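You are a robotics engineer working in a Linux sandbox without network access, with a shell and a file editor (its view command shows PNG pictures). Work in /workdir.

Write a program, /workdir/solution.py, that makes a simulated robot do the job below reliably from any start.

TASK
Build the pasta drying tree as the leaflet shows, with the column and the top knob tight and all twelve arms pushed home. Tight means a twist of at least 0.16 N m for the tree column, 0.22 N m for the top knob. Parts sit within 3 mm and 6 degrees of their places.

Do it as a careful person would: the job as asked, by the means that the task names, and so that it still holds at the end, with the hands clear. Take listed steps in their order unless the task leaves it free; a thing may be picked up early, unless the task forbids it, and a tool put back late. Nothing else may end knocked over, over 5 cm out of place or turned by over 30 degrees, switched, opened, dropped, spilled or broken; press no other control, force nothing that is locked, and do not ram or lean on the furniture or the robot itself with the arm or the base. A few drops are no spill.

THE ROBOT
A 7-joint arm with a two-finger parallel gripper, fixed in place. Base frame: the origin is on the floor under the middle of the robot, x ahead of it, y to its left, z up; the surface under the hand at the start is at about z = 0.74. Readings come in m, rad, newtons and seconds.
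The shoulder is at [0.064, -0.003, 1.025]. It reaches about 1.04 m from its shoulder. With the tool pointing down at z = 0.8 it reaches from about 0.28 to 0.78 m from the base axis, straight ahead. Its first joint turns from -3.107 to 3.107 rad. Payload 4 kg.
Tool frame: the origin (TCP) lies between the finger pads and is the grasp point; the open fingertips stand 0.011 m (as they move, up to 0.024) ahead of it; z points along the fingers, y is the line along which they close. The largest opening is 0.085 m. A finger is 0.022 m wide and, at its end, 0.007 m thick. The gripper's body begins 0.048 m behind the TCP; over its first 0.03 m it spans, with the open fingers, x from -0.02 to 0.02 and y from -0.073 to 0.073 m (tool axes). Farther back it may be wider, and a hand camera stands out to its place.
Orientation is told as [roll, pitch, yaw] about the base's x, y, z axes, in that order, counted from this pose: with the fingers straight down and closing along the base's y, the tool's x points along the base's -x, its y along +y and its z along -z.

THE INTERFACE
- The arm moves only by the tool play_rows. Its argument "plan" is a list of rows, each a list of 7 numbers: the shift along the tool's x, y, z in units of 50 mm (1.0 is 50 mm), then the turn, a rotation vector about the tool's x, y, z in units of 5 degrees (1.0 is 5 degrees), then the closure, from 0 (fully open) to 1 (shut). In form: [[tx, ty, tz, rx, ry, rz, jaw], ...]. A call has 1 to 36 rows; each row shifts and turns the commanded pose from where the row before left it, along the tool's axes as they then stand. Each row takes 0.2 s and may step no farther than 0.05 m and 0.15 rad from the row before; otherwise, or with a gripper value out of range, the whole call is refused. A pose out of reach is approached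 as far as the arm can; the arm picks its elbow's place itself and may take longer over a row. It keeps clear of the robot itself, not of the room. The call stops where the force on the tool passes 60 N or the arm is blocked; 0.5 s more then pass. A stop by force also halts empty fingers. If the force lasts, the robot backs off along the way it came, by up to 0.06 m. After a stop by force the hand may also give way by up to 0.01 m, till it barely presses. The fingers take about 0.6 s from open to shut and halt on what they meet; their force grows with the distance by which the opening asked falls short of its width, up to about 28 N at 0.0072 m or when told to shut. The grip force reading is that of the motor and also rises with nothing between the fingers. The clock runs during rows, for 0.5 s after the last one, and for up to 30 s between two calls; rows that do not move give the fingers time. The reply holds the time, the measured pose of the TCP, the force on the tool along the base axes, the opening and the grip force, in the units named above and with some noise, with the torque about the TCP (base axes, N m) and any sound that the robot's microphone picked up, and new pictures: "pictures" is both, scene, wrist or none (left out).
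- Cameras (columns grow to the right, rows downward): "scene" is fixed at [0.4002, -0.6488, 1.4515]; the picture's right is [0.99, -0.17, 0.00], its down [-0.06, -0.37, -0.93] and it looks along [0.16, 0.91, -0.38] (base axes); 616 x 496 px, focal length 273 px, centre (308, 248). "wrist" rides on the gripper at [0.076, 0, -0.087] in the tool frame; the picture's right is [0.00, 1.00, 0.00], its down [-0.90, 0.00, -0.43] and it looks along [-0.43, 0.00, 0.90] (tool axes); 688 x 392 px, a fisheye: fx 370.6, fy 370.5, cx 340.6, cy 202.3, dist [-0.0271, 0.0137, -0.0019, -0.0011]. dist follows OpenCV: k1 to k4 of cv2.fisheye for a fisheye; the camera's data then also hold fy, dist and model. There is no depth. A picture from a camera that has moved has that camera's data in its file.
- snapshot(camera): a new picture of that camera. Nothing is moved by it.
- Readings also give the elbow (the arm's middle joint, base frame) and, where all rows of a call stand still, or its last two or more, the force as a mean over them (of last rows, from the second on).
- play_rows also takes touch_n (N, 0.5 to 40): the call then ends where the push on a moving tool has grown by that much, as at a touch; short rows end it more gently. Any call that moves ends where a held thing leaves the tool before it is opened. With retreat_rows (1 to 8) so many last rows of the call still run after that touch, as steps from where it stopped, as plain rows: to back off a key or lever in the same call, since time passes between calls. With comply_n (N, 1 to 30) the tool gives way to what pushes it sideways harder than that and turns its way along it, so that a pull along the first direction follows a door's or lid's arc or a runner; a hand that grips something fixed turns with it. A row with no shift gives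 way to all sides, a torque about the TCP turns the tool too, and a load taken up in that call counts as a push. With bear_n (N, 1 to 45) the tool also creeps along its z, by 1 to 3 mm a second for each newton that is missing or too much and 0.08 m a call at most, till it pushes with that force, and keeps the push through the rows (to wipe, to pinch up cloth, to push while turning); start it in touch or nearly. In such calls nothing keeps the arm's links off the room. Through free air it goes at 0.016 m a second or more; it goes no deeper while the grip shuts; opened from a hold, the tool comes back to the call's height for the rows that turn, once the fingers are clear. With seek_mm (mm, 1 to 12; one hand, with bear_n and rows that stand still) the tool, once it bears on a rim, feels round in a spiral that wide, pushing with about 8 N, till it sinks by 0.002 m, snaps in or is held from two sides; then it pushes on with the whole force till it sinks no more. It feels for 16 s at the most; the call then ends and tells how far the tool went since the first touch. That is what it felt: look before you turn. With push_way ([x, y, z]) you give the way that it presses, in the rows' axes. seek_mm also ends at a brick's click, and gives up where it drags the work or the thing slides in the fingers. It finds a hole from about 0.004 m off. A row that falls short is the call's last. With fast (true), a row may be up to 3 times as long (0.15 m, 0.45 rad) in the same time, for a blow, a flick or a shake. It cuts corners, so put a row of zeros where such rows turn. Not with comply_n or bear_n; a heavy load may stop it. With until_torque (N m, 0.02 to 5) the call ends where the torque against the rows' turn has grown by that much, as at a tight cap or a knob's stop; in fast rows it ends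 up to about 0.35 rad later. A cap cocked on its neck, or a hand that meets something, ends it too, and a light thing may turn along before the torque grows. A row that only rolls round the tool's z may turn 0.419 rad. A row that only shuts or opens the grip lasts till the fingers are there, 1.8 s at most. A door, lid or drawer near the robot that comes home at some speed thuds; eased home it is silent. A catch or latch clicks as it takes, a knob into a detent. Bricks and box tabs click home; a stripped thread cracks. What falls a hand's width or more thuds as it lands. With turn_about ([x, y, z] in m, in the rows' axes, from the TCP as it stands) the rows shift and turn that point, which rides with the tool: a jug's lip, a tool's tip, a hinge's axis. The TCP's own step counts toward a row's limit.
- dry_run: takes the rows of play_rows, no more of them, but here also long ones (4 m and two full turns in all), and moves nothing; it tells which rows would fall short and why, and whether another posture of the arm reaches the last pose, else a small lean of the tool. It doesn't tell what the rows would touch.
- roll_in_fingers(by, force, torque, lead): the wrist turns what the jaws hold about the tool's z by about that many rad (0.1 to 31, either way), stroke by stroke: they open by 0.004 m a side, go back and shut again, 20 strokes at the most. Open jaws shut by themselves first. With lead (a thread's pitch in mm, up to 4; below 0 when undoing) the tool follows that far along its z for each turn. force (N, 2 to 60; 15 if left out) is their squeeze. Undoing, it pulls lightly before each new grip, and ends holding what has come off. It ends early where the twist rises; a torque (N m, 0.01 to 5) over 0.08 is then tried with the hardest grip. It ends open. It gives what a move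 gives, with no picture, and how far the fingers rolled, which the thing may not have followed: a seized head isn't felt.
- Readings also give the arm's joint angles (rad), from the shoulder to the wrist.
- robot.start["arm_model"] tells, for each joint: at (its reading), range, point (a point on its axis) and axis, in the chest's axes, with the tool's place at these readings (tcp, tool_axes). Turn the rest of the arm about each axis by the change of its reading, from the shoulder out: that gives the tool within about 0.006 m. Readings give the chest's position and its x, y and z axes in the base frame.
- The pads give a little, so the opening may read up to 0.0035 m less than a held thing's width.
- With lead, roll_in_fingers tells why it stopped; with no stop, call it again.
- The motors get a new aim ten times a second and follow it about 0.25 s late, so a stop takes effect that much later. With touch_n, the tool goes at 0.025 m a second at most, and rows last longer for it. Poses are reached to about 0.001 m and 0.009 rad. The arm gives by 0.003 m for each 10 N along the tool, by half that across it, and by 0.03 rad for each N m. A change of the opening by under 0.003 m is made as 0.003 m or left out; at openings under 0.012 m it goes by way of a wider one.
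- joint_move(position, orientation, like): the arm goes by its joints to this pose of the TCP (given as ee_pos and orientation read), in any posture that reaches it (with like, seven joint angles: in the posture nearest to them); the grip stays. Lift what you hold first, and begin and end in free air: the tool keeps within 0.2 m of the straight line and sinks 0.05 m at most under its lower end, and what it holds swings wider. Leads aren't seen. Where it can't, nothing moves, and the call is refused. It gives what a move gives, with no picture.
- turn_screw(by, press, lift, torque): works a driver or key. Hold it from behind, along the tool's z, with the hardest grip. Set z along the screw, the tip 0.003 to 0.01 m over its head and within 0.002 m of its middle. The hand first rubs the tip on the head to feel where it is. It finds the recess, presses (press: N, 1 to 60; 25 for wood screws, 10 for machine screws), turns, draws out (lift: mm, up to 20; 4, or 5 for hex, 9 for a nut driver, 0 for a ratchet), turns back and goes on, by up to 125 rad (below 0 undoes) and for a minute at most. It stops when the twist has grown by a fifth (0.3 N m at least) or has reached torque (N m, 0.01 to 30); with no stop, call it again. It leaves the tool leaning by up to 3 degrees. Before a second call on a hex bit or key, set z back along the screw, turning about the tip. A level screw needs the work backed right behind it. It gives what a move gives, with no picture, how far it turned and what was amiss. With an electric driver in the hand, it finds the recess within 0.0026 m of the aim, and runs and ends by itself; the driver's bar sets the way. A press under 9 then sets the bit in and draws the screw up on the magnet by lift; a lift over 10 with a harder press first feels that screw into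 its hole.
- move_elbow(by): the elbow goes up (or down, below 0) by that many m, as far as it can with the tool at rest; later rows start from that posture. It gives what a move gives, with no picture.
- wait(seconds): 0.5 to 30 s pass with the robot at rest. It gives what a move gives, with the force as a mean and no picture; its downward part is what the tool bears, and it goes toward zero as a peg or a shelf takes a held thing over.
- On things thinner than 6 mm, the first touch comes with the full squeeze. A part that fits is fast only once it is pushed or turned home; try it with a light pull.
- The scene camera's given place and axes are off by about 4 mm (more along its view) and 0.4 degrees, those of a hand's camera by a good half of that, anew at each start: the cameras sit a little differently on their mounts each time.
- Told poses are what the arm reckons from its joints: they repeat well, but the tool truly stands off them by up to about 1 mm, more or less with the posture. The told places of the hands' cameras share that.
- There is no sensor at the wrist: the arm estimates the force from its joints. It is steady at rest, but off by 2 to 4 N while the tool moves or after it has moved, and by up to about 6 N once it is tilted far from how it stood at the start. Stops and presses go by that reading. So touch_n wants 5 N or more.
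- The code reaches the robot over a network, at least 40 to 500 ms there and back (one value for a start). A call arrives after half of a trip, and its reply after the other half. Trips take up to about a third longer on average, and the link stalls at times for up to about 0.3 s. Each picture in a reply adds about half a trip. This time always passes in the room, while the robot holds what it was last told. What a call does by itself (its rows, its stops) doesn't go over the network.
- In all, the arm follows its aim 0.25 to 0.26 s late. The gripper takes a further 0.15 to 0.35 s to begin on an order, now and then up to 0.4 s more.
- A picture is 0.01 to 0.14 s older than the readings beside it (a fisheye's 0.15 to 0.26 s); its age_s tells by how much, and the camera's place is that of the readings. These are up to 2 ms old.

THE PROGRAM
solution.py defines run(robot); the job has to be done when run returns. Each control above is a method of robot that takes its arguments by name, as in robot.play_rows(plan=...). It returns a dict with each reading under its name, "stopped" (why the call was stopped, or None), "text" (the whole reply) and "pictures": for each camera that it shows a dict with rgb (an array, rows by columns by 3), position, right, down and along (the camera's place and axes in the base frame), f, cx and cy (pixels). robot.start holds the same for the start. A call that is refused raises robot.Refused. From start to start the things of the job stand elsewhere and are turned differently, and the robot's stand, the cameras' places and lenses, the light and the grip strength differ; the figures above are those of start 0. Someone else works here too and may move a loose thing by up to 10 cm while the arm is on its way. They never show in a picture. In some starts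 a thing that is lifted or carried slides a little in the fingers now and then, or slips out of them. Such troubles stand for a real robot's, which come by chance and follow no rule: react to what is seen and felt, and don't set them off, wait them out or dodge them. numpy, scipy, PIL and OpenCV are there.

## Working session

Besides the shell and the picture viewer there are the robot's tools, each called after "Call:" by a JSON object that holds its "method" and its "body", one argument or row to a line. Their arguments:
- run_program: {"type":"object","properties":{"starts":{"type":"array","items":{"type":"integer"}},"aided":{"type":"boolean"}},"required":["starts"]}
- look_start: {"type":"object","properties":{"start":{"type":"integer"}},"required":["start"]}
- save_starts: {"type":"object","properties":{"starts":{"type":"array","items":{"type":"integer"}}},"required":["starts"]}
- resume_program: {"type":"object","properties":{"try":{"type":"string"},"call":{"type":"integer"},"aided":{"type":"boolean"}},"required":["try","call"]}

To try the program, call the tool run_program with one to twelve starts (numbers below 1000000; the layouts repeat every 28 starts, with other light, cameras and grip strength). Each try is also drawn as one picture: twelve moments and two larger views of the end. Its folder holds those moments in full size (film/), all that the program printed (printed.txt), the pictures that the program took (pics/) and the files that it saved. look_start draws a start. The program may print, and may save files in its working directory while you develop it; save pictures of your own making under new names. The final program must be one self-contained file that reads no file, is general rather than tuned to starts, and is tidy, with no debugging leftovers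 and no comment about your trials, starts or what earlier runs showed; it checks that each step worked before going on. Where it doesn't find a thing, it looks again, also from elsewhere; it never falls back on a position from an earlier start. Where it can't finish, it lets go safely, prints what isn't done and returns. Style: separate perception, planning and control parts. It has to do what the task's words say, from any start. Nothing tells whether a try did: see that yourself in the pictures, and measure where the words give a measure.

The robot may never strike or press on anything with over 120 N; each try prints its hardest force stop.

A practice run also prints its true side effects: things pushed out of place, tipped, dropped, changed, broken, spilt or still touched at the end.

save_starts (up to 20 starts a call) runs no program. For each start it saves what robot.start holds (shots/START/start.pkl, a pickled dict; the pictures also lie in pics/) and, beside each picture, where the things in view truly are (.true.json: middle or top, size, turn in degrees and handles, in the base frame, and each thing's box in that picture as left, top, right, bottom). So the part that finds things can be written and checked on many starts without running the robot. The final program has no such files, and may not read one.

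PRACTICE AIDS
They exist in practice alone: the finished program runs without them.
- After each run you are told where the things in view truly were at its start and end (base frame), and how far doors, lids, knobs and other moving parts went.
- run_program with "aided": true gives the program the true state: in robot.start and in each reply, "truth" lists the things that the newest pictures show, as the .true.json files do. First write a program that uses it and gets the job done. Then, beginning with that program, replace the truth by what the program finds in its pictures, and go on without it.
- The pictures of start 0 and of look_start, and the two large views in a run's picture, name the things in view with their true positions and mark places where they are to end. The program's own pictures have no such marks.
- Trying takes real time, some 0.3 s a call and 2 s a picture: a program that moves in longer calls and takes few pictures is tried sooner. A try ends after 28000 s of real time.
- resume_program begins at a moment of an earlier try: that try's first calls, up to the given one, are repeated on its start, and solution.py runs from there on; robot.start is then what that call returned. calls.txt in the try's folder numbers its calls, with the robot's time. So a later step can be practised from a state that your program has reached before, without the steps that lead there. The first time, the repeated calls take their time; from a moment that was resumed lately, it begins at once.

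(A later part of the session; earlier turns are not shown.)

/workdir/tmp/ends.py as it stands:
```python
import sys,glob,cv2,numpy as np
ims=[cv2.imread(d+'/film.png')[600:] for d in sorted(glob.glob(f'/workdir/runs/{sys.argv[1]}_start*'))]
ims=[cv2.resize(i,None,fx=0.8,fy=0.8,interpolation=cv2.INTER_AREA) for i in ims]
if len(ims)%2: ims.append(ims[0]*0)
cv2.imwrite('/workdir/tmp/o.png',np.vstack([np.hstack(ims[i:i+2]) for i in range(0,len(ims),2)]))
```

```bash
cd /workdir && cat src/5*.py
```

```text
# ======================================================================================
# Planning: grasps
# ======================================================================================

def grasp(kind, lean, out, level, camera_high=False):
    """The tool's pose in a part's frame, with the wrist leaning from the part's z towards its x.

    The middle of the fingertips stands at x = out and z = level.
    """
    axes = tool_axes(0.0, lean) @ about(2, np.pi * camera_high)
    return holding(fingertip_reach(kind.grip_width) * UP, (out, 0, level), axes)


def arm_grasps():
    """Grasps across an arm; the best are near its middle and let the hand camera see its tip."""
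    for tilt, level, bite, high in itertools.product(
            (-0.6, -0.45, -0.3, -0.2, -0.1, 0.0, 0.15, 0.3, 0.45, 0.6), (0.08, 0.095, 0.11, 0.125, 0.145),
            (0.0045, 0.009), (True, False)):
        pose = grasp(ARM, np.pi / 2 + tilt, PAD_WIDTH / 2 * abs(np.sin(tilt)) - bite, level, high)
        to_tip = pose.inverse().p - CAMERA_PLACE
        blind = not 0 < np.arctan2(-to_tip[0], to_tip[2]) < CAMERA_REACH
        yield pose, 0.8 * abs(tilt + 0.2) + 4 * (level - 0.08) + 0.5 * blind + 0.1 * (not high) + 0.05 * (bite < 0.005)


def column_grasps():
    for lean, level in itertools.product((0.7, 0.85, 1.05, 1.3), (0.055, 0.07)):
        yield grasp(COLUMN, lean, -0.009, level), 0.3 * abs(lean - 0.85) + 3 * abs(level - 0.07)


def knob_grasps():
    """Grasps of the knob's ball; the ones from the neck's side serve to turn over a knob that rests on its ball."""
    for lean, high in itertools.product((0.0, 0.25, 0.5, 0.8, 1.1, 2.2, 2.45), (False, True)):
        level = KNOB_CENTRE - 0.012 * np.cos(lean) + 0.003 * np.sin(lean)
        yield grasp(KNOB, lean, -0.008 * np.sin(lean), level, high), 0.5 * lean + 0.05 * high


def ring_grasps(kind):
    """Grasps of a hub or spacer; leaning ones keep the gripper's body off the rod."""
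    for lean, depth, high in itertools.product((0.0, 0.35, 0.65, 0.8, 0.95), (0.009, 0.004), (False, True)):
        pose = grasp(kind, lean, -depth * np.sin(lean), 0.004 + PAD_WIDTH / 2 * np.sin(lean), high)
        yield pose, 0.5 * abs(lean - 0.8) + 0.1 * (depth < 0.005) + 0.3 * high


@functools.cache
def grasp_choices(kind):
    """A stack of grasps for this kind of part, and how much each is disliked."""
    makers = {ARM: arm_grasps, COLUMN: column_grasps, KNOB: knob_grasps}
    poses, costs = zip(*(makers[kind]() if kind in makers else ring_grasps(kind)))
    grasps, body = stack(poses), body_spheres(kind.grip_width)
    free = clearance(carried(grasps, body), body[:, 3], [Part(kind, upright(np.zeros(3)))]) > 0.002
    return grasps[free], np.array(costs)[free]


def open_width(kind, swivel=0.0):
    """The opening with which the fingers come up to a part, which may lie askew between them."""
    return kind.grip_width + (0.014 if kind is ARM else 0.022) + 0.03 * abs(swivel)


def swivelled(tools, angle):
    """The tool poses turned about the vertical through the shut fingertips."""
    turn, tip = about(2, angle), fingertip_reach(ARM.grip_width) * tools.axis
    return Pose(tools.p + tip - tip @ turn.T, turn @ tools.R)


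def turned_frames(pose, rolls):
    """The pose turned about its z: all round if it stands, else by the rolls from x up."""
    if abs(pose.axis[2]) > 0.7:
        return pose @ spin(np.radians(np.arange(0, 360, 15)))
    return Pose(pose.p, axes_along(pose.axis)) @ spin(np.pi + np.array(rolls))


def usual_rests(kind, on_side=False):
    """The ways in which a part stands or lies at the origin."""
    if on_side or kind is ARM:
        return [lying(kind, np.zeros(3), yaw) for yaw in np.arange(8) * np.pi / 4]
    return [Part(kind, upright(np.zeros(3)))]


@dataclass
class Target:
    """A place for a part: its pose there, and the straight way in as the shift back out."""
    pose: Pose
    way_out: np.ndarray
    keyed: bool = False     # only quarter turns about its z are alike


@dataclass
class Pick:
    part: Part
    frame: Pose             # the part's pose once it is held, turned or reversed so that the grasp applies
    grasp: Pose
    opening: float
    score: float

    @property
    def tool(self):
        return self.frame @ self.grasp

    def spun(self, turn):
        """The same pick with the part's frame turned about its z."""
        return replace(self, frame=self.frame @ spin(turn), grasp=spin(-turn) @ self.grasp)


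@dataclass
class Held:
    """A part in the hand, with the tool's pose in its frame."""
    kind: Kind
    grasp: Pose
    or_else: "Held" = None  # how it may sit instead, while that is in doubt

    def part(self, tool):
        return Part(self.kind, tool @ self.grasp.inverse())

    def spheres(self):
        return np.vstack([held.part(upright(np.zeros(3))).spheres() for held in (self, self.or_else) if held])

    def askew_rests(self):
        """For each lean of the hand, the part's poses when it or the hand meets the ground; the lowest ones first."""
        spheres, sets = np.vstack([hand_spheres(open_width(self.kind)), self.spheres()]), []
        for lean in np.linspace(-0.9, 0.9, 13):
            height = np.max(spheres[:, 3] - spheres[:, :3] @ tool_axes(0.0, lean)[2])
            sets.append([self.part(Pose(height * UP, tool_axes(yaw, lean))) for yaw in np.arange(8) * np.pi / 4])
        return sorted(sets, key=lambda rests: rests[0].middle[2])


class GraspPlanner:
    """Rates tool poses: an ease of 1 is comfortable, one of 0 or less is not possible."""

    BACK_OFF, LIFT, RETREAT, GOOD_PICK = 0.08, 0.06, 0.05, 1.3
    PICK_ROLLS = (0, -0.1, 0.1, -0.2, 0.2, -0.4, 0.4)
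    PLACE_ROLLS = (0, -0.25, 0.25, -0.5, 0.5, -0.8, 0.8)
    SWIVELS = (-0.3, 0.3, -0.6, 0.6)

    def __init__(self, kinematics, scene):
        self.kin, self.scene = kinematics, scene

    def ease(self, stations, without=()):
        """The least ease over the stations, which are pairs of a stack of poses and an opening."""
        shape = stations[0][0].p.shape[:-1]
        flat = [Pose(poses.p.reshape(-1, 3), np.broadcast_to(poses.R, shape + (3, 3)).reshape(-1, 3, 3))
                for poses, _ in stations]
        postures = [self.kin.inverse(poses) for poses in flat]
        ease = np.minimum(1, np.min([self.kin.margin(q) for q in postures], 0) / 0.25)
        ease[(np.ptp([q[:, 5] for q in postures], axis=0) > np.pi) | (flat[0].axis[:, 2] > 0)] = -1
        grounds, uprights = self.scene.grounds(), self.scene.uprights(*without)
        for poses, q, (_, opening) in zip(flat, postures, stations):
            alive = np.flatnonzero(ease > 0)
            if len(alive):
                fingers = finger_spheres(opening)
                pts = carried(poses[alive], fingers)
                ease[alive] = np.min([
                    ease[alive],
                    (clearance(pts, fingers[:, 3], grounds) - 0.0005) / 0.001,
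                    (clearance(pts, fingers[:, 3], uprights) - 0.001) / 0.005,
                    (self.kin.gaps(q[alive], body_spheres(opening), grounds + uprights) - 0.003) / 0.012], 0)
        return ease.reshape(shape)

    def pick_ease(self, part, poses, swivel=0.0):
        wide, shut = open_width(part.kind, swivel), part.kind.grip_width
        return self.ease([(poses, shut), (poses, wide), (poses.advanced(-0.03), wide),
                          (poses.advanced(-self.BACK_OFF), wide), (poses.shifted(self.LIFT * UP), shut)], [part])

    def place_ease(self, kind, target, poses):
        wide, shut = open_width(kind), kind.grip_width
        ease = self.ease([(poses, wide), (poses.shifted(target.way_out), shut),
                          (poses.shifted(target.way_out / 2), shut), (poses.advanced(-self.RETREAT), wide)])
        spheres = Part(kind, target.pose.shifted(target.way_out)).spheres()
        room = clearance(spheres[None, :, :3], spheres[:, 3], self.scene.fixtures())[0]
        return np.minimum(ease, (room - 0.003) / 0.02)

    def placing_table(self, kind, targets, among=slice(None)):
        """For each grasp the ease of the best target; a keyed part may turn out to have any yaw."""
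        grasps, best = grasp_choices(kind)[0][among], []
        for target in targets:
            ease = self.place_ease(kind, target, turned_frames(target.pose, self.PLACE_ROLLS)[None] @ grasps[:, None])
            best.append(ease.reshape(len(ease), 4, -1).max(1).min(1) if target.keyed else ease.max(1))
        return np.max(best, 0)

    @staticmethod
    def pick_frames(part, rolls):
        """All the poses of a loose part that are alike."""
        ends = [part.pose] + ([part.reversed()] if part.kind.reversible and not part.standing else [])
        return stack([frame for end in ends for frame in turned_frames(end, rolls)])

    def best_pick(self, part, placing, posture):
        """The best pick of the part, given the ease of placing it with each grasp; or None.

        An arm that cannot be taken as it lies is taken askew, so that the closing fingers swivel it.
        """
        pick = self.swivelling_pick(part, placing, posture, 0.0)
        if pick or part.kind is not ARM:
            return pick
        picks = [self.swivelling_pick(part, placing, posture, swivel) for swivel in self.SWIVELS]
        return max(filter(None, picks), key=lambda pick: pick.score, default=None)

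    def swivelling_pick(self, part, placing, posture, swivel):
        square = np.abs(grasp_choices(part.kind)[0].axis[:, 2]) < 0.22     # else the fingers ride over it
        useful = np.flatnonzero((placing > 0) & (square | (swivel == 0)))
        if not len(useful):
            return None
        grasps, costs = (values[useful, None] for values in grasp_choices(part.kind))
        straight = self.pick_frames(part, self.PICK_ROLLS)[None] @ grasps
        poses = swivelled(straight, swivel)
        ease, later, roll = self.pick_ease(part, poses, swivel), placing[useful, None], self.kin.inverse(poses)[..., 5]
        for angle in (swivel / 2, swivel) if swivel else ():
            ease[self.room(part, swivelled(straight, angle) @ grasps.inverse()) < 0] = -1
        score = np.minimum(ease, later) + 0.3 * (ease + later) - costs - 1.5 * abs(swivel)
        score -= 0.01 * np.abs(roll - posture[5]) + 0.5 * np.abs(poses.R[..., 2, 1])
        best = np.unravel_index(np.argmax(np.where(ease > 0, score, -np.inf)), score.shape)
        if ease[best] <= 0:
            return None
        hold = grasps[best[0], 0]
        return Pick(part, poses[best] @ hold.inverse(), hold, open_width(part.kind, swivel), float(score[best]))

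    def room(self, part, frames):
        """How much room the loose part would have in these poses."""
        spheres = Part(part.kind, upright(np.zeros(3))).spheres()
        pts = carried(frames, spheres).reshape(-1, len(spheres), 3) + 0.002 * UP
        room = clearance(pts, spheres[:, 3], self.scene.obstacles(part)[1:] + [self.scene.near_edge()])
        return room.reshape(frames.p.shape[:-1])

    def any_pick(self, part):
        """The best pick of the part, whatever is to be done with it; or None."""
        return self.best_pick(part, np.ones(len(grasp_choices(part.kind)[1])), np.zeros(6))

    def cornered(self, part):
        """Whether the part could not be picked up even if all other loose parts were gone."""
        return GraspPlanner(self.kin, replace(self.scene, loose=[])).any_pick(part) is None

    def next_pick(self, kind, placing, posture):
        """The pick to do next: an easy one of a part that was seen well; the tree's surroundings first."""
        def appeal(part):
            from_tree = level_distance(part.middle, self.scene.base.middle)
            return 2 * min(self.scene.trust(part), 0.6) - 3 * min(from_tree, 0.36) - 3 * self.covered(part)

        best, best_merit = None, -np.inf
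        for part in sorted(self.scene.of_kind(kind), key=appeal, reverse=True):
            if appeal(part) + self.GOOD_PICK <= best_merit:
                break
            pick = self.best_pick(part, placing, posture)
            if pick and (merit := appeal(part) + min(pick.score, self.GOOD_PICK)) > best_merit:
                best, best_merit = pick, merit
        return best

    def covered(self, part):
        """Whether another loose part lies across this one."""
        spheres = part.spheres()
        others = [other for other in self.scene.loose if other is not part and other.middle[2] > part.middle[2]]
        return clearance(spheres[None, :, :3] + 0.012 * UP, spheres[:, 3], others)[0] < -0.003

    def placings(self, held, targets, posture):
        """Pairs of a target and the pose in which the held part can be brought there, best first."""
        options = []
        for target in targets:
            quarters = target.pose @ spin(np.arange(4) * np.pi / 2)
            frames = quarters if target.keyed else turned_frames(target.pose, self.PLACE_ROLLS)
            poses = frames @ held.grasp
            ease = self.place_ease(held.kind, target, poses)
            score = ease - 0.02 * np.abs(self.kin.inverse(poses)[:, 5] - posture[5]) - 0.6 * (1 + poses.axis[:, 2])
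            options += [(score[i], target, frames[i]) for i in np.flatnonzero(ease > 0)]
        return [option[1:] for option in sorted(options, key=lambda option: -option[0])]

    def mounted_grip(self, part, grasps, costs, posture, turn=0.0):
        """The best frame and grasp for taking hold of a mounted part and turning it by this angle."""
        frames, holds = turned_frames(part.pose, self.PLACE_ROLLS)[None], grasps[:, None]
        stations = [((frames @ spin(angle) @ holds).advanced(back), open_width(part.kind))
                    for angle in {0.0, turn / 2, turn} for back in (0, -self.RETREAT)]
        ease, poses = self.ease(stations, [part]), frames @ holds
        score = ease - 0.03 * np.abs(self.kin.inverse(poses)[..., 5] - posture[5]) - np.array(costs)[:, None]
        score -= 0.0 if part.standing else 0.5 * np.abs(self.PLACE_ROLLS)
        hold, frame = np.unravel_index(np.argmax(np.where(ease > 0, score, -np.inf)), ease.shape)
        if ease[hold, frame] <= 0:
            raise NoWay(f"there is no room to take hold of the {part.kind.name}")
        return frames[0, frame], grasps[hold]

    def free_places(self, rests, near, keyed=False):
        """Targets a little above the bare table for a part in one of these rests, the nearest to a point first."""
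        table, options = self.scene.table, []
        grid = np.meshgrid(*(np.arange(0.06 - h, h - 0.05, 0.03) for h in table.half[:2]), [SET_DOWN_GAP])
        spots = table.pose.world(np.stack(grid, -1).reshape(-1, 3))
        spots = spots[np.abs(self.kin.range_of(spots) - 0.5) < 0.2]
        obstacles = self.scene.uprights() + self.scene.racks + [self.scene.near_edge()]
        for rest in rests:
            spheres = rest.spheres()
            pts = spots[:, None] + spheres[:, :3]
            room = np.minimum(clearance(pts, spheres[:, 3], obstacles), self.scene.base.distance(pts).min(1) - 0.1)
            options += [(level_distance(spot, near) - 12 * gap, Target(rest.pose.shifted(spot), self.LIFT * UP, keyed))
                        for spot, gap in zip(spots[room > 0.015], room[room > 0.015])]
        options.sort(key=lambda option: option[0])
        return [target for _, target in options[:30:3] + options[30::max(1, len(options) // 20)]]

    def best_viewpoints(self, poses, costs, spheres, posture):
        """Those of the poses at which there is room for the hand with these spheres, best first."""
        q = self.kin.inverse(poses)
        gaps = self.kin.gaps(q, spheres, self.scene.obstacles())
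        ease = np.minimum(self.kin.margin(q) / 0.15, (gaps - 0.012) / 0.02)
        order = np.argsort(costs - np.minimum(ease, 1) + 0.03 * np.abs(q[:, 5] - posture[5]))
        return [poses[i] for i in order if ease[i] > 0]

    def first_hub_yaw(self):
        """The yaw of the bottom hub at which the hardest of the twelve arms is easiest to fit."""
        costs = grasp_choices(ARM)[1]
        among = np.flatnonzero(costs < 1.3)[::2]

        def quality(hole):
            ease = self.placing_table(ARM, [hole_target(hole)], among)
            return np.max(np.where(ease > 0, ease - costs[among], -3))

        def merit(yaw):
            seats = [upright(self.scene.on_axis(stack_height(i)), yaw + i * HUB_STAGGER) for i in range(3)]
            qualities = [quality(hole) for seat in seats for hole in hole_poses(seat)]
            return min(qualities) + np.mean(qualities)

        return max(np.radians(np.arange(0, 90, 10)), key=merit)


@dataclass
class Push:
    """The fingertips meet a part at this point and set out this way, along an arc of this length and turn."""
    point: np.ndarray
    way: np.ndarray
    length: float
    turn: float = 0.0

    def travel(self, share):
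        """How far the point has come after this share of the push."""
        angle = share * self.turn
        return share * self.length * np.sinc(angle / (2 * np.pi)) * about(2, angle / 2) @ self.way

    def outcome(self, part, share=1.0):
        return replace(part, pose=part.pose.turned(self.point, share * self.turn * UP).shifted(self.travel(share)))


class ShovePlanner:
    """Plans how the shut fingers push a part over the ground, out of a corner or into reach."""

    RUN_UP, LIFT, LEVER, STUCK = 0.007, 0.05, 0.055, -2.0

    def __init__(self, planner, part):
        self.planner, self.part = planner, part
        marks = np.arange(-0.006, 0.0061, 0.001)
        nudges = np.array(list(itertools.product(marks, marks, [0.0])))
        room = np.minimum(planner.room(part, stack([part.pose.shifted(nudge) for nudge in nudges])), 0)
        best = np.argmax(room - 0.2 * np.linalg.norm(nudges, axis=1))
        self.nudge, self.least_room = nudges[best], room[best] - 0.001

    def pushes(self):
        """Pushes on the side of the part; if it lies, longer ones on its ends; on an arm, ones that swing it."""
        part, kind = self.part, self.part.kind
        for eighth in range(0, 8, 1 if part.standing else 2):
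            way = heading(bearing(part.pose.R[:, 0 if part.standing else 2]) + eighth * np.pi / 4)
            on_end = not part.standing and eighth % 4 == 0
            reach = kind.length / 2 * part.pose.axis * (1 - eighth / 2) if on_end else kind.radius * way
            for length in (0.03, 0.06, 0.09, 0.12, 0.16, 0.21)[:None if on_end else 3]:
                yield Push(part.middle - reach, way, length)
            if kind is ARM and not on_end:
                for end, length in itertools.product((-1, 1), (0.03, 0.05, 0.08)):
                    lever = end * self.LEVER * part.pose.axis
                    turn = np.copysign(length / np.hypot(self.LEVER, kind.length / 2), np.cross(lever, way)[2])
                    yield Push(part.middle - reach + lever, way, length, turn)

    def passable(self, push):
        """Whether the part gets no deeper into anything; nudge takes it out of what it leans on."""
        poses = stack([push.outcome(self.part, share).pose.shifted(self.nudge) for share in np.linspace(0.1, 1, 10)])
        return self.planner.room(self.part, poses).min() > self.least_room

    def after(self, push):
        """The planner for the scene as the push would leave it."""
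        scene, moved = self.planner.scene, push.outcome(self.part)
        loose = [moved if part is self.part else part for part in scene.loose]
        return ShovePlanner(GraspPlanner(self.planner.kin, replace(scene, loose=loose)), moved)

    def merit(self):
        """How easy the part is to pick up; if it cannot be, less than STUCK by how far the wrist has to reach."""
        if pick := self.planner.any_pick(self.part):
            return np.clip(pick.score, -1, 0.8)
        wrists = self.part.middle + np.outer((-0.23, 0.23), self.part.pose.axis)
        return self.STUCK - 3 * self.planner.kin.range_of(wrists).min()

    def touching(self, push):
        """Tool poses in which the shut fingertips touch the part, and their costs; flat and centred is best."""
        part, point, way, poses, costs = self.part, push.point, push.way, [], []
        fingers, side = finger_spheres(0.0), np.cross(UP, way)
        ground = part.pose.p[2] if part.standing else max(TABLE_Z, point[2] - part.kind.radius)
        for lean, eighth, quarter in itertools.product((0.0, 0.25, 0.5, 0.8, 1.1), range(8), range(4)):
            R = tool_axes(bearing(way) + eighth * np.pi / 4, lean) @ about(2, quarter * np.pi / 2)
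            pts = fingers[:, :3] @ R.T
            tip = pts[pts[:, 2] < pts[:, 2].min() + 0.006]
            place = at_height(point - ((tip @ way).max() + 0.0035) * way, ground + 0.006 - tip[:, 2].min())
            left, right = (tip @ side).max() + 0.001, (tip @ side).min() - 0.001
            poses += [Pose(place - aside * side, R) for aside in ((left + right) / 2, left, right)]
            overhang = max(-R[:, 2] @ way, 0)
            costs += [0.1 * lean + 0.6 * overhang + 0.8 * (eighth % 2) + edge for edge in (0.0, 0.4, 0.4)]
        poses, hand = stack(poses), np.vstack([fingers, body_spheres(0.0)])
        free = clearance(carried(poses, hand) - self.RUN_UP * way, hand[:, 3], [part]) > 0.003
        return poses[free], np.array(costs)[free]

    def path(self, push):
        """The tool's poses for a push: above its start, at its start, from the touch on; None if there is no room."""
        start = -self.RUN_UP * push.way
        steps = [start + self.LIFT * UP, start] + [0.003 * push.way + push.travel(s) for s in np.linspace(0, 1, 5)]
        leaving = [steps[-1] - 0.004 * push.way + rise * UP for rise in (0, self.LIFT)]
        poses, costs = self.touching(push)
        ease = self.planner.ease([(poses.shifted(self.nudge + step), 0.0) for step in steps + leaving], [self.part])
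        best = poses[np.argmax(np.where(ease > 0, ease - costs, -np.inf))]
        return [best.shifted(step) for step in steps] if ease.max() > 0 else None

    def options(self):
        """The pushes for which there is room, best first, each with its path and the merit that it leads to."""
        rated = [(push, self.after(push).merit()) for push in self.pushes() if self.passable(push)]
        for push, merit in sorted(rated, key=lambda pair: 2 * pair[0].length - pair[1]):
            if path := self.path(push):
                yield push, path, merit

    def one_push_frees(self):
        best = next(self.options(), None)
        return best is not None and best[2] > self.STUCK

    def plan(self):
        """A push with its path: one that frees the part, by itself or with a second one, or else one that helps."""
        helpful, now = [], self.merit()
        for push, path, merit in self.options():
            if merit > self.STUCK or self.after(push).one_push_frees():
                return push, path
            if merit > now + 0.03:
                helpful.append((push, path))
        if helpful:
            return helpful[0]
        raise Lost(f"the {self.part.kind.name} lies where it can neither be picked up nor pushed away")


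def hole_target(hole):
    return Target(hole, 0.03 * hole.axis)


def aimed_at(point, side, slant, distance, down, across=0.0):
    """The tool pose whose camera sees the point from this side, so far off the vertical and from so far.

    The line of sight lies by the angles down and across off the tool's z.
    """
    ray = about(1, -down) @ about(0, -across) @ UP
    lean = np.arccos(min(np.cos(slant) / np.cos(across), 0.9999)) - down
    return holding(CAMERA_PLACE + distance * ray, point, tool_axes(side - bearing(-tool_axes(0.0, lean) @ ray), lean))


def search_offsets(first, second, count):
    """Shifts by whole multiples of two steps, from the middle outwards."""
    cells = sorted(itertools.product(range(-3, 4), repeat=2), key=lambda cell: (np.hypot(cell[0], 1.2 * cell[1]), cell))
    return [a * first + b * second for a, b in cells[:count]]
```

```bash
cd /workdir && cat tmp/off644.py tmp/off.py && python3 tmp/ends.py 083
```

```text
from off import *
import time
o=Off('083',644); scene,cam=pickle.load(open('s644.pkl','rb')); kin=o.kin
scene.base.kind=BASE
for a in scene.loose: a.kind=ARM
trunk(scene,np.radians(30))
allarms=[[hanging(h) for h in hole_poses(hub.pose)] for hub in scene.built(HUB)]
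core=list(scene.mounted)
scene.mounted=core+sum(allarms,[])
V=[View(cam,o.pic(n),0.043) for n in (965,967)]
scene.loose=[]
found=sorted(Finder(V,scene).arms(),key=lambda a:-a.support)
stray=found[0]
if __name__=='__main__':
    print([(a.middle,np.degrees(bearing(a.pose.axis)),a.support) for a in found])
    print('racks',[(r.pose.p,np.degrees(bearing(r.pose.R[:,0]))) for r in scene.racks])
    print([(n,o.tool(n).p.round(2).tolist()) for n in o.ns if 380<n<700])
    for label,arms in (('none',[]),('bottom',allarms[0]),('two',allarms[0]+allarms[1]),('all',sum(allarms,[]))):
        scene.mounted=core+arms; scene.loose=[stray]; pl=GraspPlanner(kin,scene); t0=time.time()
        p=pl.any_pick(stray); sp=ShovePlanner(pl,stray)
        ps=[(np.round(np.degrees(bearing(x.way))),x.length,round(x.turn,2),sp.path(x) is not None) for x in sp.pushes() if sp.passable(x)]
        print(label,'pick',p and p.score,ps,time.time()-t0)
import sys; sys.path.insert(0,'/workdir/tmp')
import pickle, json, glob
import lib
from lib import *
np.set_printoptions(precision=4,suppress=True,linewidth=200)
lib.trace=lambda *a: None
class Off:
    def __init__(s,run,start):
        s.D=f'/workdir/runs/{run}_start{start}/pics/'
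        s.start=st=pickle.load(open(f'/workdir/shots/{start}/start.pkl','rb')); s.kin=Kinematics(st)
        tool0=Pose(np.array(st['ee_pos']),Rotation.from_euler('xyz',st['orientation']).as_matrix()@TOOL_DOWN)
        s.CAM=tool0.inverse()@s.told(st['pictures']['wrist'])
        s.ns=sorted(int(f.split('/')[-1].split('_')[0]) for f in glob.glob(s.D+'*_wrist.png'))[1:]
    def told(s,p): return Pose(np.array(p['position']),np.array([p[k] for k in ('right','down','along')]).T)
    def meta(s,n): return json.load(open(s.D+f'{n:03d}_wrist.json'))
    def pic(s,n):
        p=s.meta(n); p['rgb']=cv2.imread(s.D+f'{n:03d}_wrist.png')[...,::-1].copy(); return p
    def tool(s,n):
        t=s.told(s.meta(n))@s.CAM.inverse(); return Pose(t.p,Rotation.from_matrix(t.R).as_matrix())
    def survey(s):
        k=next(i for i,n in enumerate(s.ns) if abs(s.meta(n)['position'][2]-1.175)>0.01)
        sw=s.ns[:k]; cam=HandCamera(); cam.learn_tint([s.pic(n) for n in sw])
        views=[View(cam,s.pic(n),MAX_OPENING) for n in sw]
        scene=Scene(s.kin.shoulder)
        scene.table=find_table(views,s.kin.shoulder); scene.leaflet=find_leaflet(views,scene.table)
        scene.racks=find_racks([v.without(scene.screens()) for v in views],scene.table)
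        f=Finder(views,scene); bases=f.standing(BASE); parts=bases[:1]+f.standing(HUB)[:3]
        views+=[View(cam,s.pic(n),MAX_OPENING) for n in s.ns[k:k+5]]
        for _ in range(2):
            fit=OutlineFit(parts,[sliding(0.01)]*len(parts),views,calibrate=True); fit.run(0.012); fit.run(0.004)
        scene.base=bases[0]
        scene.loose=sorted(Finder(views,scene).all_of(ARM,12),key=scene.trust,reverse=True)[:12]
        s.scene,s.cam,s.views=scene,cam,views
        return scene
def trunk(scene,y0):
    ax=scene.base.pose.p
    scene.mounted=[Part(COLUMN,upright(at_height(ax,TABLE_Z+BASE_HEIGHT)),1)]
    for l in range(3):
        scene.mounted+=[Part(HUB,upright(at_height(ax,stack_height(l)),y0+l*HUB_STAGGER),1),Part(SPACER,upright(at_height(ax,stack_height(l)+HUB.length)),1)]
    scene.mounted+=[Part(KNOB,upright(at_height(ax,stack_height(3))),1)]
```

View /workdir/tmp/o.png

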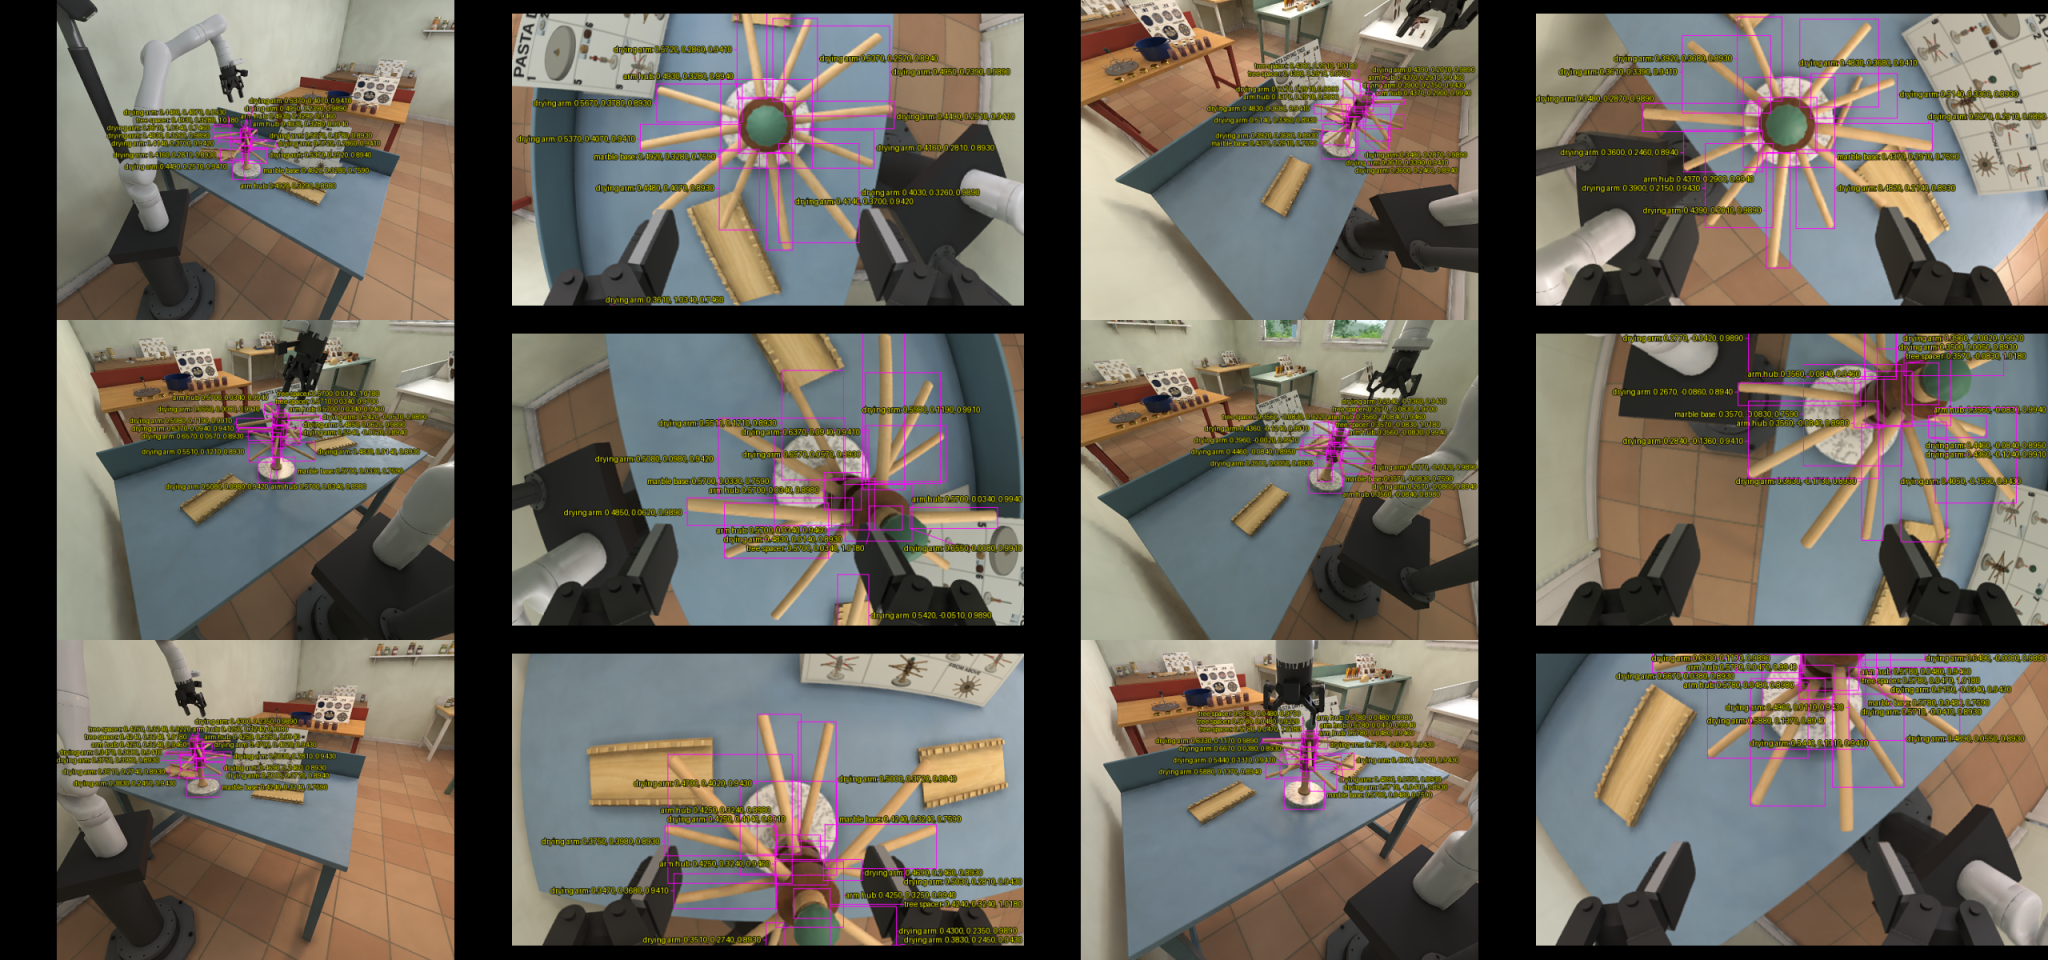

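```bash
cd /workdir && cat src/7*.py
```

```text
# ======================================================================================
# Control: looking
# ======================================================================================

@dataclass
class Sighting:
    """What a view shows of the part in the hand."""
    held: Held
    support: float
    sits: bool              # about as it was taken


class Eyes:
    """Takes the hand camera to where it is needed and keeps the scene up to date."""

    SWEEP_STEP, LEFTMOST, SWEEP_HEIGHT, SAFE_HEIGHT = np.radians(17), np.radians(125), 1.175, 1.04
    SWEEPS = ((0.52, 0.0, 0.0), (0.44, 0.5, 0.35), (0.56, 0.25, -0.3), (0.38, 0.75, 0.0))
    HOLE_CONTRAST, TREE_MOVED, TREE_TURNED = 0.17, 0.0025, np.radians(3)

    def __init__(self, arm, scene, planner):
        self.arm, self.kin, self.scene, self.planner = arm, arm.kin, scene, planner
        self.camera, self.latest = HandCamera(), None
        self.first_bearing, self.bearings, self.sweeps = self.kin.bearing_of(arm.pose.p), [], 0

    def look(self):
        """A view from where the hand is, without what the held part hides."""
        picture = self.arm.picture()
        if self.camera.table_tint is None:
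            self.camera.learn_tint([picture])
        self.latest = View(self.camera, picture, self.arm.opening)
        return self.latest.without([self.arm.load()] if self.arm.held else [])

    def look_from(self, poses, costs, opening=None):
        """A view from the best of the poses that can be reached."""
        spheres = self.arm.spheres(None if self.arm.held else opening)
        poses = self.planner.best_viewpoints(stack(poses), np.array(costs), spheres, self.arm.posture())
        for pose in poses[:2] + poses[3:40:8]:
            with contextlib.suppress(NoWay):
                self.arm.travel(pose, self.scene.obstacles(), opening)
                return self.look()
        raise NoWay("there is no room to look from")

    def look_at(self, point, side, slant, distance, spread=np.pi, aims=((0.35, 0.0),), opening=None):
        """A view of the point, as nearly as there is room from this side, at this slant and from so far."""
        options = list(itertools.product(
            np.arange(-spread, spread + 0.01, np.pi / 12), (0, -0.15, 0.15, -0.35), (0, 0.04, 0.09, 0.16), aims))
        poses = [aimed_at(point, side + a, slant + b, distance + c, *aim) for a, b, c, aim in options]
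        return self.look_from(poses, [abs(a) + 1.5 * abs(b) + 5 * c for a, b, c, _ in options], opening)

    def look_down_on(self, point, turn, distance):
        """A view from straight above, with the camera on this side as seen from the robot."""
        options = list(itertools.product(np.radians(np.arange(-150, 151, 15)), (0.3, 0.15, 0.45), (0, 0.05, 0.12, 0.2)))
        poses = [aimed_at(point, self.kin.bearing_of(point) + a, 0.0, distance + c, b) for a, b, c in options]
        return self.look_from(poses, [abs(a - turn) + abs(b - 0.3) + 8 * c for a, b, c in options], MAX_OPENING)

    def look_across(self, part):
        """Two views of a part on the table, one from either side of it; flatter ones if it lies far off."""
        across, aims = bearing(part.pose.axis) + np.pi / 2, ((0.3, 0.0), (0.3, 0.4), (0.3, -0.4))
        slant = 0.4 + 0.5 * ramp(self.kin.range_of(part.middle), 0.83, 0.9)
        return [self.look_at(part.middle, across + turn, slant, 0.22, aims=aims, opening=MAX_OPENING / 2)
                for turn in (0, np.pi)]

    def look_turned(self):
        """A view from a little higher, with the hand turned about the vertical."""
        here, options = self.arm.pose, list(itertools.product((-0.7, 0.7, -0.4, 0.4, 0.0), (0.04, 0.09, 0.15)))
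        poses = [here.turned(here.p, turn * UP).shifted(rise * UP) for turn, rise in options]
        return self.look_from(poses, [3 * rise - abs(turn) for turn, rise in options])

    # ---- the table

    def station(self, at, distance, twist, height):
        return holding(CAMERA_PLACE, at_height(self.kin.shoulder + distance * heading(at), height),
                       tool_axes(at - np.pi / 2 + twist))

    def first_sweep(self):
        """Views along an arc over the table: to the left, then to the right, as far as the table goes."""
        arm, pictures = self.arm, {}
        arm.move(Pose(at_height(arm.pose.p, max(arm.pose.p[2], self.SAFE_HEIGHT + 0.06)), arm.pose.R))
        distance, _, twist = self.SWEEPS[0]
        for steps, ahead in ((range(8), (0.45, 2.0)), (range(-1, -8, -1), (-1.0, 0.08))):
            for at in np.minimum(self.first_bearing + self.SWEEP_STEP * np.array(steps), self.LEFTMOST):
                try:
                    arm.travel(self.station(at, distance, twist, self.SWEEP_HEIGHT), [Wall(self.SAFE_HEIGHT * UP, UP)])
                except NoWay:
                    break
                view = self.look()
                pictures[at] = view.picture
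                seen = wrap(self.kin.bearing_of(table_points([view], self.kin.shoulder)) - at)
                if np.sum((seen > ahead[0]) & (seen < ahead[1])) < 200 or at == self.LEFTMOST:
                    break
        if not pictures:
            raise Trouble("there is no way to look over the table")
        self.bearings = list(pictures)
        self.camera.learn_tint(pictures.values())
        return [View(self.camera, picture, MAX_OPENING) for picture in pictures.values()]

    def sweep(self):
        """Views along the arc again, each time from somewhere else."""
        self.sweeps += 1
        distance, phase, twist = self.SWEEPS[self.sweeps % len(self.SWEEPS)]
        height = max([self.SWEEP_HEIGHT] + [part.reversed().p[2] + 0.14 for part in self.scene.mounted])
        bearings, views = np.minimum(np.sort(self.bearings) + (phase - 0.5) * self.SWEEP_STEP, self.LEFTMOST), []
        options = list(itertools.product((0, 0.06), (0, 0.05)))
        for at in bearings[::1 if self.kin.bearing_of(self.arm.pose.p) < bearings.mean() else -1]:
            with contextlib.suppress(NoWay):
                poses = [self.station(at, distance - less, twist, height + rise) for less, rise in options]
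                views.append(self.look_from(poses, [8 * (less + rise) for less, rise in options], MAX_OPENING))
        if not views:
            raise Trouble("there is no way to look over the table")
        return views

    def survey(self):
        """Finds the table and all that is on it, and the camera's mounting error."""
        scene, views = self.scene, self.first_sweep()
        scene.table = find_table(views, scene.shoulder)
        scene.leaflet = find_leaflet(views, scene.table)
        scene.racks = find_racks([view.without(scene.screens()) for view in views], scene.table)
        finder = Finder(views, scene)
        bases = finder.standing(BASE)
        if not (bases and finder.standing(COLUMN)):
            views += self.sweep()
        self.calibrate(bases[:1] + finder.standing(HUB)[:3], views)
        self.take_stock(views)
        views += [self.look_down_on(scene.base.middle, turn, distance)
                  for turn, distance in ((-2.2, 0.33), (-1.6, 0.22), (0.0, 0.22), (1.6, 0.22), (2.2, 0.33))]
        self.calibrate([scene.base] + scene.of_kind(HUB) + scene.of_kind(SPACER), views)
        self.take_stock(views)

    def calibrate(self, parts, views):
        fit = OutlineFit(parts, [sliding(0.01)] * len(parts), views, calibrate=True)
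        fit.run(0.012)
        fit.run(0.004)

    def take_stock(self, views):
        """Finds the racks, the base, the tree on it and the parts that are still loose."""
        scene = self.scene
        scene.racks = find_racks([view.without(scene.screens()) for view in views], scene.table) or scene.racks
        bases = Finder(views, replace(scene, mounted=[])).standing(BASE, 0.35 if scene.mounted else 0.6)
        if not scene.mounted:
            if not bases:
                raise Lost("the base was not found")
            scene.base = bases[0]
        else:
            moved = bases and level_distance(bases[0].middle, scene.base.middle) > 0.004
            if moved:
                scene.move_tree(bases[0].middle - scene.base.middle)
            self.check_tree()
            if any(moved or not arm.support for arm in scene.built(ARM)):
                self.inspect_arms()
        scene.loose = []
        for kind, count in KIT.items():
            if left := count - len(scene.built(kind)) - bool(self.arm.held and self.arm.held.kind is kind):
                scene.loose += sorted(Finder(views, scene).all_of(kind, left), key=scene.trust, reverse=True)[:left]
        trace("stock", ' '.join(f"{part.kind.name[0]}{part.support:.2f}" + ('' if part.plumb or part.kind is ARM else f'{part.middle.round(3)}{part.pose.axis.round(2)}') for part in scene.loose))

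    # ---- single parts

    def refit(self, part, views):
        """A better estimate of a loose part, which takes its place in the scene.

        A part that the views do not show is looked at again from both sides, and then has to show clearly.
        """
        better = self.seen_again(part, views, 0.4)
        with contextlib.suppress(NoWay):
            better = better or self.seen_again(part, self.look_across(part), 0.6)
        if better is None:
            self.scene.misses.append(part.middle)
            raise Lost(f"the {part.kind.name} is no longer where it was seen")
        trace("refit", part.kind.name, better.support, (better.middle - part.middle) * 1e3, better.middle)
        self.scene.loose[self.scene.loose.index(part)] = better
        return better

    def seen_again(self, part, views, least):
        """A loose part as the views show it near its place with at least this support, or None."""
        views = [view.without([thing for thing in self.scene.mounted if thing.middle[2] > part.middle[2]])
                 for view in views]
        if part.kind is KNOB or not (part.plumb or part.kind is ARM):
            part = likeliest_rest(part, views, self.scene.ground(part.core().mean(0)))
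        if part.plumb:
            shift = sighted(part, views, 0.5)
            return None if shift is None else replace(part, pose=part.pose.shifted(shift))
        found = seen_lying(part, views)
        trace("   lying", found.support)
        return None if found.support < least or part.kind is ARM and self.scene.is_rail(found) else found

    def hole_turn(self, hub, views):
        """The turn that brings the hub's x onto one of its holes, or None if they are not seen."""
        turn, contrast = hole_yaw(hub, views)
        trace("   yaw", np.degrees(turn), contrast, np.degrees(bearing(hub.pose.R[:, 0]) + turn) % 90)
        return turn if contrast > self.HOLE_CONTRAST else None

    def held_as_seen(self, taken):
        """The part in the hand as the latest view shows it."""
        tool = self.arm.pose
        expected = taken.part(tool)
        sitting = taken.kind is ARM and sitting_in_hand(expected, tool, self.latest, self.scene.woodwork())
        found = sitting or seen_in_hand(expected, tool, self.latest)
        trace("held", found.kind.name, support(expected, [self.latest]), found.support, "foot",
              expected.pose.local(found.pose.p) @ expected.pose.R.T @ tool.R * 1e3, "tip",
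              np.degrees(turn_vector(found.pose.R @ expected.pose.R.T) @ tool.R[:, 1]), self.arm.opening * 1e3)
        pose = found.pose if sitting or found.support > 0.33 else expected.pose
        sits = bool(sitting) if taken.kind is ARM else pose.gap(expected.pose)[0] < 0.007
        return Sighting(Held(taken.kind, pose.inverse() @ tool), found.support, sits)

    def check_held(self):
        """Takes the pose of the part in the hand from the latest view; it has to sit about as it was taken.

        An arm that the view leaves in doubt is looked at once more, before another background and in another light.
        """
        arm, taken = self.arm, self.arm.held
        seen = self.held_as_seen(taken)
        clearly_slipped = seen.support > 0.75 and np.any(np.array(seen.held.grasp.gap(taken.grasp)) > (0.004, 0.05))
        if taken.kind is ARM and not seen.sits and not clearly_slipped:
            arm.held = replace(taken, or_else=seen.held)
            with contextlib.suppress(NoWay):
                self.look_turned()
                seen = max(seen, self.held_as_seen(taken), key=lambda sighting: (sighting.sits, sighting.support))
        arm.held = seen.held
        if not seen.sits or not arm.grips(taken.kind):
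            raise BadGrip(f"the {taken.kind.name} has shifted in the fingers")

    # ---- the tree

    def past_arms(self, view):
        """The view without the arms that may hide a part of the trunk."""
        towards = unit(at_height(view.pose.p - self.scene.base.pose.p, 0))
        return view.without([arm for arm in self.scene.built(ARM) if arm.pose.axis @ towards > -0.35])

    def track(self, part, view):
        """Shifts the tree to where the view shows this part of it; returns how far, infinite if it is not seen."""
        shift = sighted(part, [self.past_arms(view)], 0.45, 0.7)
        if shift is None:
            return np.inf
        self.scene.move_tree(shift)
        return np.linalg.norm(shift)

    def trunk(self):
        """What is known to stand on the axis of the tree, as one part."""
        parts = [part for part in self.scene.built(COLUMN, HUB, SPACER) if part.support]
        return stacked(parts) if parts else self.scene.base

    def check_tree(self):
        """Looks from two sides for where the tree stands, for its last part and for the holes of its hubs.

        Returns whether the holes of all hubs were seen.
        """
        scene, hubs, last = self.scene, self.scene.built(HUB), self.scene.built(COLUMN, HUB, SPACER, KNOB)[-1]
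        point = scene.on_axis(min(last.pose.p[2], stack_height(1)) + 0.014 + 0.04 * (last.kind is COLUMN))
        views = [self.look_at(point, bearing(self.arm.pose.world(CAMERA_PLACE) - point), 1.0, 0.21)]
        views.append(self.look_at(point, bearing(views[0].pose.p - point) - np.copysign(1.3, self.arm.posture()[5]),
                                  1.0, 0.21))
        views = [self.past_arms(view) for view in views]
        shift = sighted(self.trunk(), views, 0.5)
        if shift is None:
            raise Lost("the tree is no longer where it was seen")
        scene.move_tree(shift)
        trace("tree", shift * 1e3, scene.base.pose.p)
        if not last.support:
            last.support = float(sighted(last, views, 0.33) is not None)
            scene.mounted = [part for part in scene.mounted if part is not last or last.support]
        turns = {hub: turn for hub in scene.built(HUB) if (turn := self.hole_turn(hub, views)) is not None}
        self.turn_hubs(turns)
        return len(turns) == len(hubs)

    def turn_hubs(self, turns):
        """Takes over measured turns of hubs; hubs that the knob locks can only turn with the whole tree."""
        common = np.median(list(turns.values())) if turns and self.scene.built(KNOB) else 0.0
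        common *= abs(common) > self.TREE_TURNED
        self.scene.move_tree(turn=common)
        for hub, turn in turns.items():
            hub.pose = hub.pose @ spin(turn - common)

    def confirm(self, part):
        """Checks that a part that was put on the axis of the tree is there."""
        if not part.support:
            view = self.look()
            part.support = float(sighted(part, [view], 0.4) is not None)
            if not part.support or self.track(self.trunk(), view) > self.TREE_MOVED:
                self.check_tree()
        if not part.support:
            raise Lost(f"the {part.kind.name} is not on the tree")

    def sight_post(self, post, in_doubt):
        """Looks past the held part at the base or the rod below; returns whether the hand had to go elsewhere."""
        view = self.look()
        self.check_held()
        moved = self.track(post, view.without(self.scene.built(HUB, SPACER)))
        if post.kind is BASE and moved == np.inf:
            raise Lost("the base is no longer where it was seen")
        if post.kind is BASE or moved <= self.TREE_MOVED and not in_doubt:
            return False
        self.check_tree()
        return True

    def measure_hole(self, hub, way):
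        """Looks past the held arm at the hole that faces this way; returns its pose as it is seen."""
        aims = list(itertools.product((0.55, 0.35), (-0.3, 0.3)))
        view = self.past_arms(self.look_at(hub.middle + HUB.radius * way, bearing(way), 0.92, 0.22, np.pi / 4, aims))
        self.check_held()
        if self.track(self.trunk(), view) > self.TREE_MOVED:
            self.check_tree()
        offset = hole_offset(hub, max(hole_poses(hub.pose), key=lambda hole: hole.axis @ way).axis, view)
        if offset is None:
            self.check_tree()
        turn, rise = offset or (0.0, 0.0)
        hole = max(self.scene.free_holes(hub), key=lambda hole: hole.axis @ way)
        if abs(turn) > self.TREE_TURNED:
            self.scene.move_tree(turn=turn)
        return hole.turned(hub.middle, turn * UP).shifted(rise * UP)

    def hanging_in(self, hole, views):
        """The arm that the views show in this hole, or None."""
        core = self.scene.built(HUB, SPACER, KNOB)
        arm = seen_in_hole(hole, [view.without(core) for view in views])
        trace("   hanging", arm.support, self.scene.protrusion(arm) * 1e3, np.degrees(np.arcsin(-arm.pose.axis[2])),
              np.degrees(wrap(bearing(arm.pose.axis) - bearing(hole.axis))))
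        return arm if arm.support > 0.3 else None

    def inspect_arms(self):
        """Looks down on all four sides of the tree and takes the arms as they are seen in their holes."""
        scene, hubs = self.scene, self.scene.built(HUB)
        views = [self.look_down_on(hole.advanced(0.11).p, wrap(self.arm.posture()[5]), 0.27)
                 for hole in hole_poses(hubs[1].pose)]
        shift = sighted(self.trunk(), [self.past_arms(view.without(scene.built(KNOB))) for view in views], 0.4)
        if shift is not None:
            scene.move_tree(shift)
        arms = [self.hanging_in(hole, views) for hub in hubs for hole in hole_poses(hub.pose)]
        scene.mounted = scene.built(COLUMN, HUB, SPACER, KNOB) + [arm for arm in arms if arm]
```

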